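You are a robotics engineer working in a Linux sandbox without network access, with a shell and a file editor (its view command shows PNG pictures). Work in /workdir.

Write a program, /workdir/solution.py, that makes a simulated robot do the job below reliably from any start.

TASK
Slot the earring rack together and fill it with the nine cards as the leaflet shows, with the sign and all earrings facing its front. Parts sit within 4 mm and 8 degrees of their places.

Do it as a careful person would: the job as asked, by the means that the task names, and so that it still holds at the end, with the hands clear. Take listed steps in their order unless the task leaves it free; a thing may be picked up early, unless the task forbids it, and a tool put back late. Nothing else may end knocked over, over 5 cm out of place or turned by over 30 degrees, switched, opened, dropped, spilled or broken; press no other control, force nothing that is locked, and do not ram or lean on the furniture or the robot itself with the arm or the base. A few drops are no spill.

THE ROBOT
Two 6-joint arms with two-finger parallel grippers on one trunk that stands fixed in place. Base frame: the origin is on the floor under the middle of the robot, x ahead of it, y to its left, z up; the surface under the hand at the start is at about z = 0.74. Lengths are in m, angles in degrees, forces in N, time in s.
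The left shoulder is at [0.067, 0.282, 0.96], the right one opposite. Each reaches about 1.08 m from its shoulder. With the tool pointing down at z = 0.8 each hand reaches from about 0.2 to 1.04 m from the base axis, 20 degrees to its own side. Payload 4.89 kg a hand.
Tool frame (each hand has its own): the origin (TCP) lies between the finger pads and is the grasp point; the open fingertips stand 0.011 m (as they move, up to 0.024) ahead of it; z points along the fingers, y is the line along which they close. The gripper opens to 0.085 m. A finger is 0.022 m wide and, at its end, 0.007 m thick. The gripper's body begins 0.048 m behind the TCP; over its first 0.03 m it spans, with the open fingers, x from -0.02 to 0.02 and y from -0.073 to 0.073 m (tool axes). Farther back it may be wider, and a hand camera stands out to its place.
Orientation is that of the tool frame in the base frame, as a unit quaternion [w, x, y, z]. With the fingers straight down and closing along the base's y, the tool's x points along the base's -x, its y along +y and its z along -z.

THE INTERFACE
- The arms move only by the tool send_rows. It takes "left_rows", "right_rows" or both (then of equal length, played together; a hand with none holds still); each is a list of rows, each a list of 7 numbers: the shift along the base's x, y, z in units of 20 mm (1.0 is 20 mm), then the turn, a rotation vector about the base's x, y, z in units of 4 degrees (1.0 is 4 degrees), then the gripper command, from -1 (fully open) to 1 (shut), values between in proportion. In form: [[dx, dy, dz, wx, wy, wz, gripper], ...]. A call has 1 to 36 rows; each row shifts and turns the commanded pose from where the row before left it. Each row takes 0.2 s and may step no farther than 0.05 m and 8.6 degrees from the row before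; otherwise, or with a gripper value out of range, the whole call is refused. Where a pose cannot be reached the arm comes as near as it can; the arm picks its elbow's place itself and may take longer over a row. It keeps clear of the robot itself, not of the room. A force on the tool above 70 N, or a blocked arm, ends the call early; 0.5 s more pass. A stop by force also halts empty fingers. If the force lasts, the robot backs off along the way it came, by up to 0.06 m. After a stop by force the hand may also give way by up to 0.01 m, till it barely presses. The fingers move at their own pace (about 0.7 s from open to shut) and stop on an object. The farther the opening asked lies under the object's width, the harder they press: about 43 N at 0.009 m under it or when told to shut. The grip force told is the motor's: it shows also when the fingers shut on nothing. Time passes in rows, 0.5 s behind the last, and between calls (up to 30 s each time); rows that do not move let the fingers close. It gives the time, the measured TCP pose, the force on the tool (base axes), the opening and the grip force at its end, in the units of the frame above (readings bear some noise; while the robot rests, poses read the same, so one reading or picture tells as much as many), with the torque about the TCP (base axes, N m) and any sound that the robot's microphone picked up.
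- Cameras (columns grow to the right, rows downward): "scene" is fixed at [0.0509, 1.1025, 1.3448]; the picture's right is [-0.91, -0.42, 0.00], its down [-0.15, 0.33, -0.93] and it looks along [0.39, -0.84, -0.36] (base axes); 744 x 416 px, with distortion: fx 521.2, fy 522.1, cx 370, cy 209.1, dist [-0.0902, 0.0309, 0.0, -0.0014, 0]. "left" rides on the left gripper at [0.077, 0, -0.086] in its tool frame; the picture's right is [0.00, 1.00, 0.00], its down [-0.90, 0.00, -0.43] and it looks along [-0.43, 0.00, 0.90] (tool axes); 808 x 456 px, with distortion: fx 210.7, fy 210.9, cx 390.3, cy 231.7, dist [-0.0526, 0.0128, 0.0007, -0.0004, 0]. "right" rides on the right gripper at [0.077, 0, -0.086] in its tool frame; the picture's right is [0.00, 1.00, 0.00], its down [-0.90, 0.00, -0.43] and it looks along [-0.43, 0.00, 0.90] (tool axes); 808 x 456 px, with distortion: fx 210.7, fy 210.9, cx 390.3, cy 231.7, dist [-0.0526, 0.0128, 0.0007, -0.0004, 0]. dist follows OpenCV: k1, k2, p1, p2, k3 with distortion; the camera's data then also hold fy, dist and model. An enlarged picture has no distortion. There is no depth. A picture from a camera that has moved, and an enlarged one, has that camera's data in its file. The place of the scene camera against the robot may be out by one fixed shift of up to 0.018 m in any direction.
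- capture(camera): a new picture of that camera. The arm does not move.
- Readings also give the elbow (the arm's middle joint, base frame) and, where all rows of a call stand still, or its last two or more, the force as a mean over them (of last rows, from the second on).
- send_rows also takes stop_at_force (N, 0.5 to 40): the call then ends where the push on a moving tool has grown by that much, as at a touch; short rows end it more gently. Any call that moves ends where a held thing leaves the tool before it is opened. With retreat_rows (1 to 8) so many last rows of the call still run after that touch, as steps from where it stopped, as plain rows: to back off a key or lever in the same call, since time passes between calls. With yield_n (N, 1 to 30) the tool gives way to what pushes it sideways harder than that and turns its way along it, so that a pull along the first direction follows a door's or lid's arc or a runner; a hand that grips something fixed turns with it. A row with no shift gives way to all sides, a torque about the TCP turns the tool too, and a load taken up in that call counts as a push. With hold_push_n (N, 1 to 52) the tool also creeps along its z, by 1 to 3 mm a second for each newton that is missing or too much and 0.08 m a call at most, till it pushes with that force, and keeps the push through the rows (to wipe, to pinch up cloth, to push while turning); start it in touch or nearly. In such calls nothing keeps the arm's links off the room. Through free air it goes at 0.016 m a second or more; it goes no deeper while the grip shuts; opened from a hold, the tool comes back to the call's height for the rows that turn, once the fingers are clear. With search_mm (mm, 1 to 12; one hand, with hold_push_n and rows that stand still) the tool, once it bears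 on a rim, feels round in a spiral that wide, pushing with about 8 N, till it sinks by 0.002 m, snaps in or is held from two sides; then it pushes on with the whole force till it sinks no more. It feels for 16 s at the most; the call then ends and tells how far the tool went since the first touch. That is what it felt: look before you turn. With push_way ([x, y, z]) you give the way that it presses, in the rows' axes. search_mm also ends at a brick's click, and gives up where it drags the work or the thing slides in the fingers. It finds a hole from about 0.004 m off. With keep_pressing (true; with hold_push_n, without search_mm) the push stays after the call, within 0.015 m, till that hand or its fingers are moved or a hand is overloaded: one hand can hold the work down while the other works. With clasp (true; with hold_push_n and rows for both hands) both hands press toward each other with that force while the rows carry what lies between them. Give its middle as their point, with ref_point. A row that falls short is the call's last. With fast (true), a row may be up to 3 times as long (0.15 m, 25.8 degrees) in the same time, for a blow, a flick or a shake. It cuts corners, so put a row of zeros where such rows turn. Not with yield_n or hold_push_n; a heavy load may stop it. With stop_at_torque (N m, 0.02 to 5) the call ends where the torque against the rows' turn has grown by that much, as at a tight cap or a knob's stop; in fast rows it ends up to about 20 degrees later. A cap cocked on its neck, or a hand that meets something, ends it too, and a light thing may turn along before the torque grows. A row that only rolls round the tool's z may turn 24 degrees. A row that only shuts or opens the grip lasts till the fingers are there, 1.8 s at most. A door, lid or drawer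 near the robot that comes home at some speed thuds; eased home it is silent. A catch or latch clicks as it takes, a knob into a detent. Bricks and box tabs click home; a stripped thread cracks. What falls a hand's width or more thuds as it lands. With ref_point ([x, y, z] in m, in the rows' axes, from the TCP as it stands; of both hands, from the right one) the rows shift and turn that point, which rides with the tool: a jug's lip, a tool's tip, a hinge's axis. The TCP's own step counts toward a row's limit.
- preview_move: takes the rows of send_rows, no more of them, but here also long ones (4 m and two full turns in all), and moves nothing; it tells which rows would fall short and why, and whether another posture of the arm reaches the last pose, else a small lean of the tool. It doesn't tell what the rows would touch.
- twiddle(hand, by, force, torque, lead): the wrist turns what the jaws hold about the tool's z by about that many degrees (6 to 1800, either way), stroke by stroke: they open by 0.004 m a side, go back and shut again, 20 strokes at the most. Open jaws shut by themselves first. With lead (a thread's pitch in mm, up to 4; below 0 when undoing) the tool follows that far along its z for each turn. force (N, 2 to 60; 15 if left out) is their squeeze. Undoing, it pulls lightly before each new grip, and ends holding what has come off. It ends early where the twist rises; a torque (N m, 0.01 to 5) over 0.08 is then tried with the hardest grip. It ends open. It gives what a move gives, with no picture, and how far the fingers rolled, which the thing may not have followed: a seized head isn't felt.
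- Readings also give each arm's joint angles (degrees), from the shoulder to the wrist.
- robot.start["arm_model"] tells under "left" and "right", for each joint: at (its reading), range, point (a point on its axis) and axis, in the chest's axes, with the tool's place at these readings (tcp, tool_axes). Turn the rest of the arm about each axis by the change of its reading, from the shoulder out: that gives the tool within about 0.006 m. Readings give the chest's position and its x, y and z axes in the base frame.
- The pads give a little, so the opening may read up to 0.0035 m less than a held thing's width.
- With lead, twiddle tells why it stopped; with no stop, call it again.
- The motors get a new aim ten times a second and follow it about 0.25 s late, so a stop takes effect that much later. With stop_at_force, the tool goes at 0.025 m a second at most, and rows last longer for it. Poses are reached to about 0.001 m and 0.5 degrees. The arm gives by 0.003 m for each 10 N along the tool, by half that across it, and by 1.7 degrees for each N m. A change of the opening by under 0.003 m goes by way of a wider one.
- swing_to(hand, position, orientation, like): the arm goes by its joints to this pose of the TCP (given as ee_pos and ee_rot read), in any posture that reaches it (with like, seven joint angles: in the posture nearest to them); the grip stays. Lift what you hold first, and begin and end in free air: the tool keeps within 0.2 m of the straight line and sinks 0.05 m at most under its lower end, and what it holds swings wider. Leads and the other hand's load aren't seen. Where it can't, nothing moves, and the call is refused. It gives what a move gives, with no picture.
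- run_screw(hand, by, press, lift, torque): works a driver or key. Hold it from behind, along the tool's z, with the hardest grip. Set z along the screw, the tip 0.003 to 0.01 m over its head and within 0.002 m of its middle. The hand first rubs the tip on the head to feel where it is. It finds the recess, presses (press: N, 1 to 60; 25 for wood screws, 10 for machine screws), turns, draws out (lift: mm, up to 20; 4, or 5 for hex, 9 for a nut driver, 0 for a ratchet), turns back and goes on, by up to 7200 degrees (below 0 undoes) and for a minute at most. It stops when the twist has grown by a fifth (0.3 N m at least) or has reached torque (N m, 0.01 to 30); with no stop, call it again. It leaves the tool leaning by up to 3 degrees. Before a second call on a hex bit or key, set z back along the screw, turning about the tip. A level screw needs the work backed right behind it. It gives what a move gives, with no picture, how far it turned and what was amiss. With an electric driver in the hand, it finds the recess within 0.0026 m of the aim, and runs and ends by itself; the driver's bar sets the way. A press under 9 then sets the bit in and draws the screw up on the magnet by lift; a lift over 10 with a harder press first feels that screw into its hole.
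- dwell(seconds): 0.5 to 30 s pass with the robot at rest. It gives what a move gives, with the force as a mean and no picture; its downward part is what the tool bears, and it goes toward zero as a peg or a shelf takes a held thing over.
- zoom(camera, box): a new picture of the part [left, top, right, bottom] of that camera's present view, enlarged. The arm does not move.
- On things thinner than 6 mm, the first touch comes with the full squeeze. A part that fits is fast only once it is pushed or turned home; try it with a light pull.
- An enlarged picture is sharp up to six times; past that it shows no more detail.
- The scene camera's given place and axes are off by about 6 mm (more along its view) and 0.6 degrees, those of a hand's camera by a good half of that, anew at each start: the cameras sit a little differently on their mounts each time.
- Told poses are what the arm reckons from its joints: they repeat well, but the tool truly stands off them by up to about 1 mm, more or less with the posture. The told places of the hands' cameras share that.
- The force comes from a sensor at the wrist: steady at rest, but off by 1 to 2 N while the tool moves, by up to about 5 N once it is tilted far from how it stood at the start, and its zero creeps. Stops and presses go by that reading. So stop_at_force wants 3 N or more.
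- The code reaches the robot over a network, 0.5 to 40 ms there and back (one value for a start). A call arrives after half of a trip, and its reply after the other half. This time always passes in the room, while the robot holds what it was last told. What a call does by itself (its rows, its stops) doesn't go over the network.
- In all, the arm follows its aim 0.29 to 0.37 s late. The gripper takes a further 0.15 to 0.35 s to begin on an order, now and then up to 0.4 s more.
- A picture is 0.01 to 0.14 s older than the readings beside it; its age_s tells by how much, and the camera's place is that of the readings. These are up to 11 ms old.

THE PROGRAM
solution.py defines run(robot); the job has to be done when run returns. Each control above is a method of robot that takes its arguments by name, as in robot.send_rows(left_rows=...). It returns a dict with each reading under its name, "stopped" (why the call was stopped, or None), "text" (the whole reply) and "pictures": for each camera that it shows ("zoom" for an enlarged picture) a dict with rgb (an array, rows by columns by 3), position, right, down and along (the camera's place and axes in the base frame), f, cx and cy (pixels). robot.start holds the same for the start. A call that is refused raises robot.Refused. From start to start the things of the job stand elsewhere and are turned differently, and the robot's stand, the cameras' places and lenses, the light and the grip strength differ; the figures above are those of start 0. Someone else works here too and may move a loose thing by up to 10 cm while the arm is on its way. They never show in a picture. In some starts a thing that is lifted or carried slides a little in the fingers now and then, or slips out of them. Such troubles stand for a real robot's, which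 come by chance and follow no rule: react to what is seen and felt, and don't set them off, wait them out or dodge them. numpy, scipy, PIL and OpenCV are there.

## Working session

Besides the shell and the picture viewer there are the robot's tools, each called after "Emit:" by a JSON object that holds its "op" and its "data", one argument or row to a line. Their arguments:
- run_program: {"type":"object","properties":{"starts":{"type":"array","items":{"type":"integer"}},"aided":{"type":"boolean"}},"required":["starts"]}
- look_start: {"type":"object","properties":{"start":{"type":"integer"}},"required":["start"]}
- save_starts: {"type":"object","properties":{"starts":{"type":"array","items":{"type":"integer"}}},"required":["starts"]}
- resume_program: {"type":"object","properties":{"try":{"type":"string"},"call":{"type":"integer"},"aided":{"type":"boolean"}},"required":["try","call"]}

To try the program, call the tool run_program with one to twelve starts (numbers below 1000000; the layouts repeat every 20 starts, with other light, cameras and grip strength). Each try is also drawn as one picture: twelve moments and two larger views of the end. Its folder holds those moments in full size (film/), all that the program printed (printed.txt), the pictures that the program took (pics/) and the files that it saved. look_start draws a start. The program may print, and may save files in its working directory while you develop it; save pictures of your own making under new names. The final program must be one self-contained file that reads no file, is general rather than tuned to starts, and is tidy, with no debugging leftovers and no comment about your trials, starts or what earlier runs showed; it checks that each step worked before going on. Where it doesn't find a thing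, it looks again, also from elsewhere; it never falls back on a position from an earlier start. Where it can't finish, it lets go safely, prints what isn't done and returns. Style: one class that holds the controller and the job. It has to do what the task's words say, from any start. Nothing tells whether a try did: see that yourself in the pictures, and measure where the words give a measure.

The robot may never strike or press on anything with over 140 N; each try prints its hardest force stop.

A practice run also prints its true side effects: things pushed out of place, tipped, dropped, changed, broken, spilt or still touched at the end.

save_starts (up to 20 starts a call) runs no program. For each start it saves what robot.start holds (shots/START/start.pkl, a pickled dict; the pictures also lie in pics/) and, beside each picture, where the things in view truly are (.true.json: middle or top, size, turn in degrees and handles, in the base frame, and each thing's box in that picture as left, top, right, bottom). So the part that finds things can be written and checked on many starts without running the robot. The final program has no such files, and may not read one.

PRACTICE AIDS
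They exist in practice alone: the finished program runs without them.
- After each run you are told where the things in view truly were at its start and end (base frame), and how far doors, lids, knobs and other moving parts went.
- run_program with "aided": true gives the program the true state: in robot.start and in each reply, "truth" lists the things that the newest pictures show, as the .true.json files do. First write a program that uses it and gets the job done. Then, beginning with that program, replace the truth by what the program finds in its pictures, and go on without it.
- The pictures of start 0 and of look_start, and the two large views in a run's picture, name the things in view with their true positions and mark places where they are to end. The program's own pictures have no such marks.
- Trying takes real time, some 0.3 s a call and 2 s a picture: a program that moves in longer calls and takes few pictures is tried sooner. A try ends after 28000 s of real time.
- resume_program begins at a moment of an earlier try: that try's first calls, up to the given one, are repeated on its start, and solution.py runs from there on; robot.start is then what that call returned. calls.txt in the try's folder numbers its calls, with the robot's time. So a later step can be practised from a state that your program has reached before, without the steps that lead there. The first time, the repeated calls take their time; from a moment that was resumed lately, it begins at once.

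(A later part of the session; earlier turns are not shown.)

```bash
cd /workdir && ls && wc -l src/*.py && cat src/p0_head.py
```

```text
__pycache__
build.sh
exp
pics
runs
shots
solution.py
src
src_bak_010
src_bak_015
start0
tools
view
   116 src/dbg.py
   355 src/p0_head.py
   398 src/p1_motion.py
   168 src/p2_find.py
   237 src/p3_stock.py
   518 src/p4_job.py
  1792 total
"""Slots the earring rack together and fills it with the nine cards, as its leaflet shows.

Lengths are in millimetres and angles in degrees; a pose is a 4 x 4 matrix in the robot's base frame.
Every part has its own frame: x along the rack's width, y towards its back, z up.
"""
import itertools
from types import SimpleNamespace

import cv2
import numpy as np
from scipy.optimize import least_squares
from scipy.spatial.transform import Rotation


def shift(x=0.0, y=0.0, z=0.0):
    pose = np.eye(4)
    pose[:3, 3] = x, y, z
    return pose


def turn(x=0.0, y=0.0, z=0.0):
    """The pose that turns by this rotation vector."""
    pose = np.eye(4)
    pose[:3, :3] = Rotation.from_rotvec([x, y, z], degrees=True).as_matrix()
    return pose


def to_pose(six):
    return shift(*six[:3]) @ turn(*six[3:])


def to_six(pose):
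    return np.r_[pose[:3, 3], Rotation.from_matrix(pose[:3, :3]).as_rotvec(degrees=True)]


def inv(pose):
    return np.linalg.inv(pose)


def carry(pose, points):
    return np.asarray(points, float) @ pose[:3, :3].T + pose[:3, 3]


def unit(vector):
    return vector / np.maximum(np.linalg.norm(vector, axis=-1, keepdims=True), 1e-9)


def heading(pose):
    return np.degrees(np.arctan2(pose[1, 0], pose[0, 0]))


def upright(pose):
    return shift(*pose[:3, 3]) @ turn(z=heading(pose))


def stance(pose):
    """A pose without the slight lean that a part has in its slot."""
    return upright(pose) if pose[2, 2] > np.cos(np.radians(3.5)) else pose


def grid(xs, ys, zs):
    return np.array(list(itertools.product(xs, ys, zs)), float).reshape(-1, 3)


def rectangle(half_x, half_y, z, x=0.0, y=0.0):
    return np.array([[x + i * half_x, y + j * half_y, z] for i, j in ((-1, -1), (1, -1), (1, 1), (-1, 1))])


def rim(half_x, half_y, z):
    """Points some 20 mm apart round a rectangle."""
    xs, ys = (np.linspace(-half, half, int(half / 10) + 2) for half in (half_x, half_y))
    return np.r_[grid(xs, (-half_y, half_y), [z]), grid((-half_x, half_x), ys[1:-1], [z])]


def loft(first, second, first_cap, second_cap):
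    """Edges (both ends and the normals of both faces) of the walls between two polygons."""
    ahead = np.roll(first, -1, axis=0)
    walls = unit(np.cross(ahead - first, second - first))
    edges = []
    for k, wall in enumerate(walls):
        edges.append([first[k], ahead[k], wall, first_cap])
        edges.append([second[k], second[(k + 1) % len(walls)], wall, second_cap])
        edges.append([first[k], second[k], wall, walls[k - 1]])
    return np.array(edges, float)


def block(half_x, half_y, low, high):
    return loft(rectangle(half_x, half_y, low), rectangle(half_x, half_y, high), (0, 0, -1), (0, 0, 1))


def flat(half_x, half_y, z, x, y):
    """Edges of a rectangle on a face that looks up."""
    ends = rectangle(half_x, half_y, z, x, y)
    return np.array([[a, b, (0, 0, 1), (0, 0, 1)] for a, b in zip(ends, np.roll(ends, -1, axis=0))], float)


def slot(half_x, half_y, top, chamfer, x=0.0, y=0.0):
    """Edges of the chamfered mouth of a slot."""
    mouth = rectangle(half_x + chamfer, half_y + chamfer, top, x, y)
    throat = rectangle(half_x, half_y, top - chamfer, x, y)
    edges = loft(mouth, throat, (0, 0, 1), (0, 0, 0))
    return edges[np.arange(len(edges)) % 3 != 2]


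def shape(edges, boxes):
    """A model: the edges that a picture may show, and boxes (low and high corner) that fill it."""
    low, high = np.array(boxes, float).reshape(-1, 2, 3).transpose(1, 0, 2)
    return SimpleNamespace(edges=np.concatenate([np.zeros((0, 4, 3)), *edges]), centres=(low + high) / 2,
                           halves=np.abs(high - low) / 2, axes=np.tile(np.eye(3), (len(low), 1, 1)))


def solid(half_x, half_y, low, high, slots=()):
    return shape([block(half_x, half_y, low, high), *slots], [(-half_x, -half_y, low, half_x, half_y, high)])


def joined(members):
    """One model from pairs of a model and its pose."""
    columns = [(np.concatenate([carry(pose, model.edges[:, :2]), model.edges[:, 2:] @ pose[:3, :3].T], axis=1),
                carry(pose, model.centres), model.halves, model.axes @ pose[:3, :3].T)
               for model, pose in [(shape([], []), shift()), *members]]
    edges, centres, halves, axes = (np.concatenate(column) for column in zip(*columns))
    return SimpleNamespace(edges=edges, centres=centres, halves=halves, axes=axes)


def gap(first, second):
    """A lower bound, up to 30 mm, of the distance between two models."""
    offsets = first.centres[:, None] - second.centres
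    outside = np.abs(np.einsum("jkl,ijl->ijk", second.axes, offsets)) - second.halves
    i, j = np.nonzero(outside.max(axis=2) - np.linalg.norm(first.halves, axis=1)[:, None] < 30)
    a, b = first.axes[i], second.axes[j]
    ways = unit(np.concatenate([a, b, np.cross(a[:, :, None], b[:, None]).reshape(-1, 9, 3)], axis=1))
    extents = sum(np.einsum("pwk,pk->pw", np.abs(ways @ axes.transpose(0, 2, 1)), halves)
                  for axes, halves in ((a, first.halves[i]), (b, second.halves[j])))
    return (np.abs(np.einsum("pwk,pk->pw", ways, offsets[i, j])) - extents).max(axis=1).min(initial=30)


def corners(model):
    signs = grid((-1, 1), (-1, 1), (-1, 1))
    return (model.centres[:, None] + (signs * model.halves[:, None]) @ model.axes).reshape(-1, 3)


def middle(model):
    ends = model.edges[:, :2].reshape(-1, 3)
    return (ends.min(axis=0) + ends.max(axis=0)) / 2


def extent(model):
    return model.edges[:, :2].reshape(-1, 3).max(axis=0) - middle(model)


def along_edges(model, count):
    """Points spread evenly over a model's edges, and the edges' directions there."""
    ways = model.edges[:, 1] - model.edges[:, 0]
    lengths = np.r_[0, np.cumsum(np.linalg.norm(ways, axis=1))]
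    edge, shares = np.divmod(np.interp((np.arange(count) + 0.3) * lengths[-1] / count, lengths, np.arange(len(lengths))), 1)
    return model.edges[edge.astype(int), 0] + shares[:, None] * ways[edge.astype(int)], unit(ways[edge.astype(int)])


def within_boxes(model, count):
    """Points spread over a model's inside."""
    points = (corners(model).reshape(-1, 8, 3) + model.centres[:, None]).reshape(-1, 3) / 2
    areas = np.cumsum(np.repeat(model.halves.prod(axis=1) / model.halves.min(axis=1), 8))
    return points[np.searchsorted(areas, (np.arange(count) + 0.5) * areas[-1] / count)]


def fingertip(opening):
    """How far the fingertips stand ahead of the tool's origin."""
    return 11 + 13 * np.sqrt(max(1 - (opening / OPEN) ** 2, 0))


def hand_shape(opening, with_camera=True):
    half, tip = opening / 2, fingertip(opening)
    boxes = [(-21, -45, -95, 21, 45, -46), (-31, -45, -95, 31, 45, -78), (-43, -50, -190, 43, 50, -86), (-58, -58, -300, 58, 58, -190)]
    boxes += [(30, -20, -139, 104, 20, -80)] * with_camera
    for side in (-1, 1):
        for x, inner, outer, back, front in (
                (11.5, -0.3, half + 9, tip - 15, tip), (12, -0.3, half + 13, tip - 42, tip - 15),
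                (20, -3, half + 33, -48, tip - 37), (20, -12, 0.7 * half + 48, -95, tip - 57), (20, -12, 0.3 * half + 64, -95, tip - 70)):
            boxes.append((-x, side * max(half + inner, min(half - 0.3, 6)), back, x, side * outer, front))
    return shape([], boxes)


def corner_shape(ahead, right):
    """The table and the two walls behind it."""
    return shape([], [(200, -900, TABLE - 40, 1400, 900, TABLE), (ahead, -900, 0, 1400, 900, 2000),
                      (-900, -1400, 0, 1400, right, 2000)])


def pointing(x, y, z, yaw=0.0, tilt=0.0):
    """A tool that points down, its camera on the side of -x; tilted away from that side, then turned about z."""
    return shift(x, y, z) @ turn(z=yaw) @ turn(y=180 - tilt)


def grasps(width, opening, spots, yaws, tilts):
    """Ways to hold an upright part from above: at spots (cost, and where the fingertips go), with tilts (cost, angle)."""
    return [SimpleNamespace(cost=cost + more, pose=pointing(*spot, yaw, tilt) @ shift(z=-24), width=width, opening=opening, shut=0)
            for cost, *spot in spots for yaw in yaws for more, tilt in tilts]


def pinches(model, axis, width, opening, spots, depth, cost=0, shut=0):
    """Ways to hold a part from any side: the fingers close along one of its axes, their tips this deep past a spot."""
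    frame = {"x": turn(z=90), "y": shift(), "z": turn(x=90)}[axis]
    poses = [shift(*spot) @ frame @ turn(y=angle) @ turn(z=flip) @ shift(z=depth - fingertip(width))
             for spot in spots for angle in range(0, 360, 15) for flip in (0, 180)]
    return [SimpleNamespace(cost=cost, pose=pose, width=width, opening=opening, shut=shut)
            for pose in poses if gap(joined([(hand_shape(width + 1), pose)]), model) > 0]


def panel_shape():
    outline, boxes, front = [(-70, 0)], [], -70
    for y, floor in STEPS:
        back = min(y + 20, 50)
        outline += [(front, floor + 6), (y - 12.5, floor + 6), (y - 11.3, floor + 4.8), (y - 11.3, floor),
                    (y + 11.3, floor), (y + 11.3, floor + 4.8), (y + 12.5, floor + 6), (back, floor + 6)]
        boxes += [(front, 0, 70, floor), (front, 0, y - 11.6, floor + 5.6), (y + 11.6, 0, 70, floor + 5.6)]
        front = back
    outline += [(50, 200), (56.5, 200), (57.7, 198.8), (57.7, 178), (62.3, 178), (62.3, 198.8), (63.5, 200),
                (70, 200), (70, 0)]
    boxes += [(50, 0, 70, 178), (50, 0, 57.4, 199.6), (62.6, 0, 70, 199.6)]
    right, left = (np.array([(x, y, z) for y, z in outline]) for x in (4.5, -4.5))
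    return shape([loft(right, left, (1, 0, 0), (-1, 0, 0))], [(-4.5, a, b, 4.5, c, d) for a, b, c, d in boxes])


def notched(half_y, height, depth, slots=()):
    """A bar as wide as the rack, with a notch in its underside for each panel."""
    outline = [(-112, 0)]
    for x in PANEL_XS:
        outline += [(x - 4.8, 0), (x - 4.8, depth), (x + 4.8, depth), (x + 4.8, 0)]
    outline += [(112, 0), (112, height), (-112, height)]
    front, back = (np.array([(x, y, z) for x, z in outline], float) for y in (-half_y, half_y))
    spans = ((-112, -89.8), (-80.2, 80.2), (89.8, 112))
    boxes = [(-112, -half_y, depth, 112, half_y, height - 1.7 * bool(slots))]
    return shape([loft(front, back, (0, -1, 0), (0, 1, 0)), *slots],
                 boxes + [(a, -half_y, 0, b, half_y, depth) for a, b in spans])


TABLE = 740.0
OPEN = 85.3
PANEL_XS = (-85.0, 85.0)
STEPS = ((-48.0, 30.0), (-8.0, 60.0), (32.0, 90.0))    # middle and floor of a panel's notches
SLOT_XS = (-64.0, 0.0, 64.0)
TRAY_SLOTS = grid((-72, 0, 72), (-40, 0, 40), [0])

# The origin is the middle of the underside; the base's lies on the level of its slots' floors.
BASE = shape([block(115, 80, -6, 12), flat(30, 4, 12.3, 0, -72)] + [slot(4.8, 70.3, 12, 1.2, x) for x in PANEL_XS],
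             [(-115, -80, -6, 115, 80, 10.6)])
PANEL = panel_shape()
RAIL = notched(11, 23, 5, [slot(23.05, 0.9, 23, 1.5, x) for x in SLOT_XS])
CARD = shape([block(22.5, 0.7, 0, 64)], [(-22.5, -0.7, 0, 22.5, 0.7, 64)]
             + [(x - 5, -5.1, 16, x + 5, -0.7, 38) for x in (-11, 11)])
SIGN = notched(2, 46, 6)
MODELS = {"base": BASE, "panel": PANEL, "rail": RAIL, "card": CARD, "sign": SIGN,
          "card holder": solid(105, 58.5, -6, 10, [flat(23.1, 1.1, 10, x, y) for x, y, _ in TRAY_SLOTS]),
          "panel holder": solid(55, 78, -6, 10, [slot(4.8, 70.3, 10, 1.2, x) for x in (-27, 27)]),
          "sign holder": solid(125, 25, -6, 10, [flat(112.6, 2.4, 10, 0, 0)]),
          "leaflet": joined([(solid(215, 1, 0, 308), turn(x=-30))])}
SAG = turn(x=2)    # a card leans forward in its slot under its earrings' weight
CARD_DEPTH = 11.0
HOVER = 32.0    # height over its seat's mouth to which a part is carried

RELEASE = 10.0    # by how much the fingers open to let a part go
STAND_OFF = 120.0    # how far a hand stays back while the other one travels
SEESAW = 34.0    # the angle at which a face-down card rests on one earring and one edge
RAISED = 40.0    # the angle to which it is then lifted by its other edge
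TOLERANCE = (3, 3, 3, 5, 4, 4)    # how far a part may be seen to stand off its seat
SKIMS = (1.8, 19.3)    # heights at which fingertips pass just over the table, and over the base and the holders

# How shut fingers may stand to press an edge at +x down (leaning away from the card), and to push towards +x (with a cost).
PRESSERS = [turn(z=swing) @ turn(y=42) @ pointing(0, 0, 0, yaw) for swing in range(-90, 91, 30) for yaw in (0, 90, 180, 270)]
PRESSERS += [turn(y=3) @ pointing(0, 0, 0, yaw) for yaw in (0, 180)]
PUSHERS = [(abs(tilt), pointing(0, 0, 0, yaw, tilt)) for yaw in (90, -90) for tilt in (0, 15, -15, 30, -30)]
PUSHERS += [(10 + tilt / 2, turn(y=tilt) @ pointing(0, 0, 0, yaw)) for yaw in (0, 180) for tilt in (0, 18, 36)]
PUSHERS += [(30, pointing(0, 0, 0, yaw)) for yaw in range(45, 360, 90)]
FINGERTIPS = grid((-11, 11), (-7, 7), [24])    # the corners of the shut fingers' ends

# For each kind of part: how far it is lifted out, how deep it goes in, where its front is vividly coloured, the
# ways to hold it for putting it in, and further ways to take it up when it has fallen.
SLIGHT_TILTS = [(abs(tilt) / 5, tilt) for tilt in (0, 10, -10, 20, -20)]
KINDS = {
    "panel": SimpleNamespace(
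        lift=45, depth=12, marks=grid([], [], []),
        grasps=grasps(9, 30, [(0, 0, -6, 33), (3, 0, 34, 63), (4, 0, -46, 18)], [90],
                      [(abs(tilt - 15) / 8, tilt) for tilt in range(5, 60, 10)])
        + grasps(9, 30, [(8, 0, 60, 166)], (90, -90), [(abs(tilt) / 8, tilt) for tilt in range(-30, 31, 15)]),
        pinches=pinches(PANEL, "x", 9, 26, [(0, -52, 16), (0, 0, 16), (0, 52, 16), (0, 55, 75), (0, 60, 120), (0, 60, 170)], 5)
        + pinches(PANEL, "y", 20, 36, [(0, 60, 116), (0, 60, 150)], 3.3)),
    "rail": SimpleNamespace(
        lift=45, depth=6, marks=grid([], [], []),
        grasps=grasps(22, 42, [(0, 0, 0, 7), (3, 25, 0, 7), (3, -25, 0, 7)], (0, 180), SLIGHT_TILTS),
        pinches=pinches(RAIL, "y", 22, 38, grid((-50, 50), [0], [11.5]), 3) + pinches(RAIL, "z", 23, 38, grid((-50, 50), [0], [11.5]), 3)
        + pinches(RAIL, "y", 22, 38, grid((-95, 0, 95), [0], [11.5]), 3, 4) + pinches(RAIL, "z", 23, 38, grid((-95, 0, 95), [0], [11.5]), 3, 4)),
    "card": SimpleNamespace(
        lift=38, depth=CARD_DEPTH, marks=grid((-12, -10, 10, 12), [-5.3], (22, 25, 28)),
        grasps=grasps(1.4, 17, [(0, 0, 0, 50), (1, 8, 0, 50), (1, -8, 0, 50)], (0, 180), SLIGHT_TILTS),
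        pinches=pinches(CARD, "y", 1.4, 13, grid((-14, 0, 14), [0], (7, 57)), 3)
        + pinches(CARD, "x", 32, 39, [(0, -3, 26)], 2.1, 4, 26),
        edge_pinches=[grasp for grasp in pinches(CARD, "y", 1.4, 20, grid((-13, 13), [0], (4, 60)), 3)
                      if grasp.pose[0, 2] * grasp.pose[0, 3] < -33.5]),
    "sign": SimpleNamespace(
        lift=48, depth=22, marks=grid(range(-88, 89, 16), [-2.2], (14, 32)),
        grasps=grasps(4, 24, [(0, -10, 0, 23)], [0], SLIGHT_TILTS) + grasps(4, 24, [(0, 10, 0, 23)], [180], SLIGHT_TILTS),
        pinches=pinches(SIGN, "y", 4, 20, grid((-95, -50, 50, 95), [0], [23]), -5)
        + pinches(SIGN, "z", 46, 58, grid((-45, 45), [0], [23]), 1.7, 2)),
}

# The leaflet's steps: the parts and their places in the base's frame.
LEAFLET_STEPS = [
    ("panel", [shift(x) for x in PANEL_XS]),
    *(("rail", [shift(0, y, floor - 5), shift(0, y, floor - 5) @ turn(z=180)]) for y, floor in STEPS),
    *((colour + " card", [shift(x, y, floor + 18 - CARD_DEPTH) for x in SLOT_XS])
      for colour, (y, floor) in zip(("black", "white", "brown"), STEPS)),
    ("sign", [shift(0, 60, 172)]),
]

# Colours as ranges of warmth, greenness and brightness (logarithms, against the table's).
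TINTS = {"table": ((-0.3, 0.08), (-0.06, 0.06), (-9, 9)), "bare": ((-0.3, 0.08), (-0.06, 0.06), (-0.7, 0.7)),
         "grey": ((0.08, 0.33), (-0.08, 0.05), (-0.9, 9)),
         "paper": ((0.15, 0.6), (-0.04, 0.15), (-0.6, 9)), "wood": ((0.38, 0.82), (0.03, 0.2), (-1.2, 9)),
         "brown": ((0.82, 1.4), (-0.1, 0.1), (-9, 9)), "green": ((-0.3, 0.5), (0.1, 0.6), (-9, -0.4))}

# Points of each kind of thing that show a colour (weight above 0), or do not.
PROBES = {
    "base": [("brown", 1, rim(106, 71, 12)), ("brown", -1, rim(124, 89, 12))],
    "rail": [("wood", 1, rim(106, 6, 23)), ("wood", -1, rim(122, 22, 23))],
    "panel": [("wood", 0.6, grid([0], range(-60, 61, 20), [25])), ("wood", 0.6, grid([0], [60], (90, 140, 185)))],
    "panel holder": [("wood", -1, rim(55, 88, 25)), ("grey", 0.4, rim(45, 76, 10))],
    "sign": [("green", 0.7, grid(range(-90, 91, 15), [0], [28])), ("wood", 0.5, grid(range(-105, 106, 15), [0], [46]))],
    "sign holder": [("grey", 0.5, rim(119, 19, 10)), ("table", -0.3, rim(119, 19, 10)),
                    ("table", 0.3, rim(134, 34, 10)), ("grey", -0.5, rim(134, 34, 10))],
    "card": [],
    "card holder": [("grey", 0.7, np.r_[rim(100, 52, 10), grid((-36, 36), range(-40, 41, 20), [10])]),
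                    ("table", -0.5, rim(100, 52, 10)), ("table", 0.5, rim(115, 67, 10)), ("grey", -0.5, rim(115, 67, 10))],
    "leaflet": [(tint, weight, carry(turn(x=-30), points)) for tint, weight, points in (
        ("paper", 1, grid(range(-208, 209, 26), [0], (6, 100))), ("paper", 0.3, grid((-208, 208), [0], (200, 300))),
        ("paper", -1, np.r_[grid(range(-200, 201, 40), [0], [-10]), grid((-225, 225), [0], (6, 100, 200))]))],
}

# What there is to find: how many, the height of its origin over the table, and what stands in it.
STOCK = {"base": (1, 6, None, ()), "rail": (3, 0, None, ()), "leaflet": (1, 1, None, ()),
         "panel holder": (1, 6, "panel", ((-27, 0, 0), (27, 0, 0))), "sign holder": (1, 6, "sign", ((0, 0, 0),)),
         "card holder": (1, 6, "card", TRAY_SLOTS)}

CUBE_TURNS = np.array([turn(*vector) for vector in Rotation.create_group("O").as_rotvec(degrees=True)])
DIRECTIONS = 12    # into how many classes the directions of edges are sorted
CAMERA = shift(77, 0, -86.2) @ turn(y=-25.5) @ turn(z=90)    # a hand's camera in its tool frame
SIDE = {"left": 1, "right": -1}
OTHER = {"left": "right", "right": "left"}
SHOULDER = {hand: np.array([60, 420 * side, 960]) for hand, side in SIDE.items()}
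UPPER_ARM, FOREARM = 425.0, 392.0


class Setback(Exception):
    """A step did not work out."""
```

```bash
cd /workdir && cat src/p1_motion.py
```

```text
class RackBuilder:
    """Drives both arms: finds the parts, carries each to its place and checks that it sits there."""

    def __init__(self, robot):
        self.robot = robot
        self.now = robot.start
        self.lens = {hand: robot.start["pictures"][hand] for hand in SIDE}
        self.bias = {hand: np.zeros(3) for hand in SIDE}
        self.mount = {hand: np.eye(4) for hand in SIDE}
        self.lag = {hand: np.zeros(6) for hand in SIDE}
        self.jaws = {hand: OPEN for hand in SIDE}
        self.load = {hand: None for hand in SIDE}
        self.table_colour = {}
        self.corner = corner_shape(930, -560)
        self.lot = np.random.default_rng(0)
        self.things = []
        self.failed = []
        self.base = None
        for hand in SIDE:
            self.note_camera(hand, self.lens[hand])
        self.aim = {hand: self.tool(hand) for hand in SIDE}

    # ------------------------------------------------------------------ arms

    def tool(self, hand):
        """The measured pose of a hand, on the same footing as the told poses of its camera."""
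        w, x, y, z = self.now[hand + "_ee_rot"]
        pose = shift(*(1000 * np.array(self.now[hand + "_ee_pos"]) + self.bias[hand]))
        pose[:3, :3] = Rotation.from_quat([x, y, z, w]).as_matrix()
        return pose

    def opening(self, hand):
        return 1000 * self.now[hand + "_gripper_width"]

    @staticmethod
    def posture(hand, position, direction):
        """How the arm stands for a tool that points along direction: its wrist's joints, from the shoulder."""
        centre = position - 242 * direction - SHOULDER[hand]
        azimuth = np.arctan2(centre[1], centre[0]) + SIDE[hand] * np.arcsin(134 / max(np.hypot(*centre[:2]), 135))
        outward = np.array([np.cos(azimuth), np.sin(azimuth), 0])
        inward = SIDE[hand] * np.array([outward[1], -outward[0], 0])
        axis = SIDE[hand] * np.cross(inward, direction)
        centre = centre - 134 * inward
        joint = centre - 100 * unit(axis)
        return SimpleNamespace(centre=centre, joint=joint, axis=axis, inward=inward, span=np.linalg.norm(joint))

    def arm_shape(self, hand, pose):
        """Boxes round the links of the arm whose hand is at this pose."""
        arm = self.posture(hand, pose[:3, 3], pose[:3, 2])
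        along = (UPPER_ARM ** 2 - FOREARM ** 2 + arm.span ** 2) / (2 * arm.span)
        aside = SIDE[hand] * np.cross(arm.inward, unit(arm.joint)) * np.sqrt(max(UPPER_ARM ** 2 - along ** 2, 0))
        elbow = along * unit(arm.joint) + aside
        starts = np.array([np.zeros(3), elbow, elbow, arm.joint, arm.joint])
        ends = np.array([elbow, elbow + unit(arm.joint - elbow), arm.joint, arm.joint + [0, 0, 1], arm.centre])
        offsets, widths, radii = np.array([(138, 62, 62), (38, 100, 62), (7, 50, 50), (38, 96, 48), (134, 48, 50)]).T
        ways, across = unit(ends - starts), np.tile(arm.inward, (5, 1))
        return SimpleNamespace(edges=np.zeros((0, 4, 3)), axes=np.stack([ways, across, np.cross(ways, across)], axis=1),
                               centres=SHOULDER[hand] + (starts + ends) / 2 + offsets[:, None] * across,
                               halves=np.c_[np.linalg.norm(ends - starts, axis=1) / 2 + radii, widths, radii])

    def roll(self, hand, pose):
        """The angle of the last joint at this pose."""
        axis = self.posture(hand, pose[:3, 3], pose[:3, 2]).axis
        return np.degrees(np.arctan2(axis @ pose[:3, 1], -axis @ pose[:3, 0]))

    def reaches(self, hand, pose, stretch=803):
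        arm = self.posture(hand, pose[:3, 3], pose[:3, 2])
        return 190 < arm.span < stretch and np.linalg.norm(arm.axis) > 0.4 and abs(self.roll(hand, pose)) < 168

    def between(self, hand, start, end, speed):
        """Poses a row apart on a straight way that starts and ends gently and keeps the last joint in range."""
        rolls = self.roll(hand, start), self.roll(hand, end)

        def at(share):
            position = start[:3, 3] + share * (end[:3, 3] - start[:3, 3])
            z = unit(start[:3, 2] + share * (end[:3, 2] - start[:3, 2]))
            x = -unit(self.posture(hand, position, z).axis)
            pose = shift(*position)
            pose[:3, :3] = np.c_[x, np.cross(z, x), z]
            return pose @ turn(z=rolls[0] + share * (rolls[1] - rolls[0]))

        coarse = [at(share) for share in np.linspace(0, 1, 13)]
        angle = 12 * max(np.linalg.norm(to_six(inv(a) @ b)[3:]) for a, b in zip(coarse, coarse[1:]))
        count = int(np.ceil(1.5 * max(np.linalg.norm(end[:3, 3] - start[:3, 3]) / speed, angle / 8, 0.1)))
        return [at(share * share * (3 - 2 * share)) for share in np.arange(1, count + 1) / count]

    def play(self, hand, poses, **options):
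        """Sends the hand through these poses; tells whether it went all the way."""
        grip = float(np.clip(1 - 2 * self.jaws[hand] / OPEN, -1, 1))
        for first in range(0, len(poses), 36):
            rows = []
            for pose in poses[first:first + 36]:
                last, self.aim[hand] = self.aim[hand], pose
                rows.append([*((pose - last)[:3, 3] / 20).tolist(), *(to_six(pose @ inv(last))[3:] / 4).tolist(), grip])
            self.now = self.robot.send_rows(**{hand + "_rows": rows}, **options)
            miss = to_six(inv(self.aim[hand]) @ self.tool(hand))
            halted = self.now["stopped"] or (first + 36 >= len(poses) and np.abs(miss).max() > 7)
            if halted:
                self.aim[hand], self.lag[hand] = self.tool(hand), np.zeros(6)
            self.check_loads()
            if halted:
                return False
        self.lag[hand] += (1.0 if len(poses) > 12 else 0.5) * (miss - self.lag[hand])
        return True

    def holds(self, hand, grasp):
        return self.opening(hand) > grasp.shut + 0.35 * (grasp.width - grasp.shut)

    def check_loads(self):
        """Notices a part that has left the fingers."""
        for hand, part in self.load.items():
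            if part is not None and not self.holds(hand, part.grasp):
                part.pose, part.astray, self.load[hand] = self.tool(hand) @ part.held, True, None
                self.set_jaws(hand, part.grasp.opening)
                raise Setback("the %s slipped out of the fingers" % part.name)

    def move(self, hand, *stations, speed=45.0, rest=2, **options):
        poses = []
        for station in stations:
            poses += self.between(hand, poses[-1] if poses else self.aim[hand], station, speed)
        return self.play(hand, poses + poses[-1:] * rest, **options)

    def follow(self, hand, poses, **options):
        if not self.play(hand, poses, **options):
            raise Setback("the %s hand was held up" % hand)

    def go(self, hand, goal, speed=45.0):
        self.follow(hand, self.between(hand, self.aim[hand], goal, speed))

    def set_jaws(self, hand, opening):
        self.jaws[hand] = opening
        self.play(hand, [self.aim[hand]])

    def corrected(self, hand, goal):
        """The aim that brings the measured pose to goal, as far as their difference has lasted over the last moves."""
        return goal @ to_pose(-self.lag[hand])

    # ------------------------------------------------------------------ free ways

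    def obstacles(self, *ignored):
        """All that stands on the table, as pairs of a model and its pose."""
        return [(thing.model, thing.pose) for thing in self.things
                if all(thing is not other for other in (*ignored, *self.load.values()))]

    def scenery(self, *ignored):
        return joined([(self.corner, shift()), *self.obstacles(*ignored)])

    def outline(self, hand):
        """The hand with what it holds."""
        part = self.load[hand]
        if part is None:
            return hand_shape(self.jaws[hand])
        return joined([(hand_shape(part.grasp.width), shift()), (part.model, part.held)])

    def swept(self, hand, poses, outline):
        """An arm and its hand's outline at all these poses."""
        return joined([(outline, pose) for pose in poses] + [(self.arm_shape(hand, pose), shift()) for pose in poses])

    def room(self, hand, poses, outline, scenery):
        """The least clearance of an arm over these poses; none at all where it cannot follow them."""
        if not all(self.reaches(hand, pose, 816) for pose in poses):
            return -np.inf
        return gap(self.swept(hand, poses, outline), scenery)

    def keep_out(self, hand):
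        """The space round an arm that the other one leaves free."""
        space = self.swept(hand, [self.aim[hand], shift(z=-45) @ self.aim[hand]], self.outline(hand))
        space.halves += 12
        return space

    def climb(self, hand, pose, outline, scenery):
        """Poses a row apart that lead up from pose, drawing in where the arm gets short or the room tight."""
        margin = min(self.room(hand, [pose], outline, scenery) - 0.3, 6)
        inward = np.degrees(np.arctan2(*(SHOULDER[hand] - pose[:3, 3])[1::-1]))
        steps = [np.array([0, 0, 15])] + [carry(turn(z=inward + swing), step) for step in ([6, 0, 15], [13, 0, 12], [18, 0, 4])
                                          for swing in (0, 35, -35, 70, -70)]
        poses = [pose]
        while poses[-1][2, 3] < 1190:
            stretch = max(self.posture(hand, poses[-1][:3, 3], pose[:3, 2]).span, 803)
            trials = ([shift(*(share * step)) @ poses[-1] for share in (0.5, 1)] for step in steps)
            way = next((way for way in trials if self.reaches(hand, way[1], stretch)
                        and self.room(hand, way, outline, scenery) > margin), None)
            if way is None:
                break
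            poses.append(way[1])
        return poses

    def route(self, hand, start, goal, outline, scenery):
        """Poses a row apart along the lowest free way up, across and down again; None if there is none."""
        ascents = [self.climb(hand, pose, outline, scenery) for pose in (start, goal)]
        for margin, height in itertools.product((18, 7), np.arange(min(start[2, 3], goal[2, 3]), 1220, 30)):
            up, down = (poses[:1 + sum(pose[2, 3] < height for pose in poses)] for poses in ascents)
            if self.room(hand, [up[-1], *self.between(hand, up[-1], down[-1], 24)], outline, scenery) > margin:
                return up + self.between(hand, up[-1], down[-1], 2.5 * margin) + down[::-1] + [goal]
        return None

    def pass_by(self, hand, goal):
        """Takes a hand to goal by a free way past the other arm, feeling along where it is tight; tells whether there is one."""
        if np.allclose(self.aim[hand], goal):
            return True
        outline, other = self.outline(hand), self.keep_out(OTHER[hand])
        if self.room(hand, [goal], outline, other) < 20:
            return False
        scenery = joined([(self.scenery(), shift()), (other, shift())])
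        poses = self.route(hand, self.aim[hand], goal, outline, scenery) or []
        for tight, stretch in itertools.groupby(poses, lambda pose: self.room(hand, [pose], outline, scenery) < 7):
            self.follow(hand, list(stretch), **{"stop_at_force": 10} if tight else {})
        return bool(poses)

    def make_way(self, hand, goal):
        """Takes a hand to goal, if need be after the arms have withdrawn; tells whether there is a way."""
        for idle in (OTHER[hand], hand, OTHER[hand]):
            if self.pass_by(hand, goal):
                return True
            self.pass_by(idle, self.parking(idle))
        return self.pass_by(hand, goal)

    def travel(self, hand, goal):
        if not self.make_way(hand, goal):
            raise Setback("the %s hand has no free way" % hand)

    @staticmethod
    def parking(hand):
        return pointing(350, 350 * SIDE[hand], 1100)

    def park(self, hand):
        self.travel(hand, self.parking(hand))

    # ------------------------------------------------------------------ cameras

    @staticmethod
    def camera_pose(picture):
        pose = shift(*(1000 * np.asarray(picture["position"])))
        axes = np.c_[picture["right"], picture["down"], picture["along"]]
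        pose[:3, :3] = Rotation.from_matrix(axes).as_matrix()
        return pose

    def note_camera(self, hand, picture):
        self.bias[hand] += (self.camera_pose(picture) @ inv(CAMERA) - self.tool(hand))[:3, 3]

    def picture(self, hand, points=None, margin=8):
        """An enlarged picture of the hand's camera that takes in these points, or all that the hand leaves free."""
        lens = self.lens[hand]
        height, width = lens["rgb"].shape[:2]
        low, high = np.array([0.11 * width, 0]), np.array([0.86 * width, 0.75 * height])
        if points is not None:
            seen = carry(inv(self.tool(hand) @ CAMERA @ self.mount[hand]), points)
            seen[:, 2] = np.maximum(seen[:, 2], 0.3 * np.linalg.norm(seen[:, :2], axis=1) + 1)
            matrix = np.array([[lens["f"], 0, lens["cx"]], [0, lens["fy"], lens["cy"]], [0, 0, 1]])
            pixels = cv2.projectPoints(seen, np.zeros(3), np.zeros(3), matrix, lens["dist"])[0][:, 0]
            low = np.clip(pixels.min(axis=0) - margin, 0, [width - 20, height - 20])
            high = np.clip(pixels.max(axis=0) + margin, low + 20, [width, height])
        size = np.array([width, height]) * max(*((high - low) / [width, height]), 1 / 6)
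        low = np.clip((low + high - size) / 2, 0, [width, height] - size)
        zoomed = self.robot.zoom(camera=hand, box=[int(v) for v in (*low, *(low + size))])["pictures"]["zoom"]
        self.note_camera(hand, zoomed)
        return self.prepared(hand, zoomed, {side: (self.tool(side), self.opening(side)) for side in SIDE})

    def prepared(self, hand, picture, hands):
        smooth = cv2.GaussianBlur(np.sqrt(picture["rgb"].astype(np.float32) + 8), (0, 0), 0.8)
        slopes = [cv2.Sobel(smooth, cv2.CV_32F, *order, scale=0.125) for order in ((1, 0), (0, 1))]
        red, green, blue = np.log(cv2.GaussianBlur(picture["rgb"].astype(np.float32), (0, 0), 0.7) + 6).transpose(2, 0, 1)
        told = self.camera_pose(picture)
        outlines = joined([(hand_shape(opening, side != hand), tool) for side, (tool, opening) in hands.items()]
                          + [(self.arm_shape(OTHER[hand], hands[OTHER[hand]][0]), shift())])
        outlines.halves += [0.7, 0, 1.5]
        return SimpleNamespace(hand=hand, rgb=picture["rgb"], slopes=slopes, f=picture["f"], told=told, hands=outlines,
                               tools={side: tool for side, (tool, _) in hands.items()},
                               colours=np.dstack([red - blue, green - (red + blue) / 2, green]),
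                               centre=np.array([picture["cx"], picture["cy"]]),
                               grain=max(float(np.median(np.linalg.norm(slopes[0], axis=2))), 0.015))

    def eye(self, view):
        return view.told @ self.mount[view.hand]

    def project(self, view, points):
        """Pixels and depths of points."""
        seen = carry(inv(self.eye(view)), points)
        return view.centre + view.f * seen[..., :2] / np.maximum(seen[..., 2:], 1.0), seen[..., 2]

    def free_run(self, view, points, screens):
        """The share of the way from the camera to each point at which a hand or a screen (model, pose) is met."""
        eye, boxes = self.eye(view)[:3, 3], joined([(view.hands, shift()), *screens])
        eyes = np.einsum("bkl,bl->bk", boxes.axes, eye - boxes.centres)
        rays = ((points - eye) @ boxes.axes.reshape(-1, 3).T).reshape(-1, len(eyes), 3) + 1e-9
        first, second = (0.1 - boxes.halves - eyes) / rays, (boxes.halves - 0.1 - eyes) / rays
        enter, leave = np.minimum(first, second).max(axis=2), np.maximum(first, second).min(axis=2)
        return np.where((enter < leave) & (leave > 0), enter, np.inf).min(axis=1)

    def in_sight(self, view, points, screens=()):
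        """Which points lie in the picture with neither a hand nor one of the screens before them."""
        pixels, depths = self.project(view, points)
        clear = (depths > 20) & np.all((pixels > 4) & (pixels < np.array(view.rgb.shape[1::-1]) - 5), axis=1)
        clear[clear] = self.free_run(view, points[clear], screens) >= 1
        return clear

    def depth_image(self, view, screens):
        """For each pixel, the depth of the nearest hand or screen."""
        height, width = view.rgb.shape[:2]
        pixels = np.dstack(np.meshgrid(np.arange(2, width, 4), np.arange(2, height, 4)))
        rays = np.dstack([(pixels - view.centre) / view.f, np.ones(pixels.shape[:2])])
        depths = np.float32([self.free_run(view, carry(self.eye(view), row), screens) for row in rays])
        return cv2.resize(depths, (width, height), interpolation=cv2.INTER_NEAREST)

    # ------------------------------------------------------------------ fitting models to pictures

    def edge_samples(self, view, model, pose, frame, screens, span):
        """Along the visible edges: the edge strength across each, and how a move of frame shifts it (pixels)."""
        ends = carry(pose, model.edges[:, :2])
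        eye = self.eye(view)[:3, 3]
        facing = np.einsum("ikj,ij->ik", model.edges[:, 2:] @ pose[:3, :3].T, unit(eye - ends.mean(axis=1)))
        ends = ends[facing.max(axis=1) > 0.02]
        ways = ends[:, 1] - ends[:, 0]
        rays = ends.mean(axis=1) - eye
        lengths = view.f * np.linalg.norm(np.cross(ways, unit(rays)), axis=1) / np.linalg.norm(rays, axis=1)
        counts = np.where(lengths < 5, 0, np.clip(np.sqrt(lengths * 0.9), 1, 60)).astype(int)
        edge = np.repeat(np.arange(len(ends)), counts)
        shares = (np.arange(len(edge)) - np.repeat(np.cumsum(counts) - counts, counts) + 1) / (counts[edge] + 1)
        points = ends[edge, 0] + shares[:, None] * ways[edge]
        clear = self.in_sight(view, points, [(model, pose), *screens])
        points, ways = points[clear], unit(ways[edge[clear]])
        if not len(points):
            return np.zeros((0, 2 * span + 1)), np.zeros((0, 6))
        pixels = self.project(view, points)[0]
        along = unit(self.project(view, points + 0.1 * ways)[0] - pixels)
        across = along[:, ::-1] * [-1, 1]
        moves = [*frame[:3, :3].T, *(np.radians(np.cross(axis, points - frame[:3, 3])) for axis in frame[:3, :3].T)]
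        rates = np.stack([np.sum((self.project(view, points + 0.01 * move)[0] - pixels) * across, axis=1) / 0.01
                          for move in moves], axis=1)
        line = pixels[:, None] + np.arange(-span, span + 1)[:, None] * across[:, None]
        slope_u, slope_v = (sum(cv2.remap(slope, (line + k * along[:, None]).astype(np.float32), None, cv2.INTER_LINEAR)
                                for k in (-2, 0, 2)) / 3 for slope in view.slopes)
        normal, tangent = (np.linalg.norm(slope_u * way[:, 0, None, None] + slope_v * way[:, 1, None, None], axis=2)
                           for way in (across, along))
        return np.maximum(normal - 0.7 * tangent, 0) / view.grain, rates

    def sweep(self, views, model, pose, frame, screens, ranges):
        """The move of frame, within these ranges of its six freedoms, that lays the model best on the pictures' edges."""
        free = np.flatnonzero(ranges)
        ranges = np.asarray(ranges, float)[free]
        trials = np.array(list(itertools.product(np.linspace(-1, 1, {1: 61, 2: 41}.get(len(free), 25)), repeat=len(free))))
        scores = np.zeros(len(trials))
        for view in views:
            rates = self.edge_samples(view, model, pose, frame, screens, 1)[1][:, free] * ranges
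            if not len(rates):
                continue
            widest = np.abs(rates).sum(axis=1)
            span = int(min(widest.max(), 250)) + 2
            strength = self.edge_samples(view, model, pose, frame, screens, span)[0]
            blur = max(float(np.median(widest)) / 30, 0.7)
            peak = cv2.dilate(strength, np.ones((1, 2 * int(blur) + 1))) >= cv2.dilate(strength, np.ones((1, 2 * int(blur) + 3)))
            evidence = cv2.dilate(strength / (strength + 5), np.ones((1, 2 * int(blur) + 1))) * peak
            evidence = cv2.GaussianBlur(evidence, (2 * int(3 * blur) + 1, 1), blur).astype(np.float32)
            for chunk in range(0, len(rates), 200):
                places = np.clip(np.rint(rates[chunk:chunk + 200] @ trials.T).astype(int) + span, 0, 2 * span)
                scores += np.take_along_axis(evidence[chunk:chunk + 200], places, axis=1).sum(axis=0)
        best = np.zeros(6)
        best[free] = trials[np.argmax(scores * (1 - 0.01 * np.sum(trials ** 2, axis=1)))] * ranges
        return best

    def fit(self, views, model, pose, spread, search=None, screens=(), frame=None):
        """Fits a model to pictures. Spread and search are in the six freedoms of frame (by default the model's)."""
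        frame = pose if frame is None else frame
        local, moved = inv(frame) @ pose, np.zeros(6)
        if search is not None:
            for share in (1.0, 0.2):
                moved += self.sweep(views, model, frame @ to_pose(moved) @ local, frame @ to_pose(moved), screens,
                                    share * np.array(search))
        prior = 1 / np.square(spread)
        for window in (2.5, 2.0, 1.5, 1.2, 1.0, 1.0):
            now = frame @ to_pose(moved)
            samples = [self.edge_samples(view, model, now @ local, now, screens, 7) for view in views]
            strength, rates = (np.concatenate(column) for column in zip(*samples))
            middle, offsets = strength[:, 1:-1], np.arange(-6, 7)
            peaks = (middle > strength[:, :-2]) & (middle >= strength[:, 2:]) & (middle > 2)
            merit = peaks * middle / (middle + 5) * np.exp(-0.5 * (offsets / (1.5 * window)) ** 2)
            rows, best = np.arange(len(merit)), merit.argmax(axis=1)
            before, top, after = (strength[rows, best + k] for k in range(3))
            gaps = offsets[best] + 0.5 * (after - before) / np.maximum(2 * top - before - after, 1e-6)
            trust = peaks[rows, best] * top / (top + 5)
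            step = np.zeros(6)
            for _ in range(4):
                weights = trust / (1 + ((gaps - rates @ step) / (0.6 * window)) ** 2) ** 2 / 0.7 ** 2
                information = rates.T @ (weights[:, None] * rates)
                step = np.linalg.solve(information + np.diag(prior), rates.T @ (weights * gaps) - prior * moved)
            moved = to_six(to_pose(moved) @ to_pose(step))
        matched = (trust > 0.35) & (np.abs(gaps - rates @ step) < 1.3)
        return SimpleNamespace(pose=frame @ to_pose(moved) @ local, moved=moved, information=information,
                               match=matched.sum() / max(len(matched), 12), samples=len(matched))

    def fit_warily(self, views, model, pose, spread, searches, screens, frame=None):
        """Like fit, but it takes a pose that a wider search finds only if that is clearly better."""
        best = self.fit(views, model, pose, spread, None, screens, frame)
        for search in searches:
            if best.match < 0.88:
                wider = self.fit(views, model, pose, spread, search, screens, frame)
                best = wider if wider.match > best.match + 0.07 else best
        return best
```

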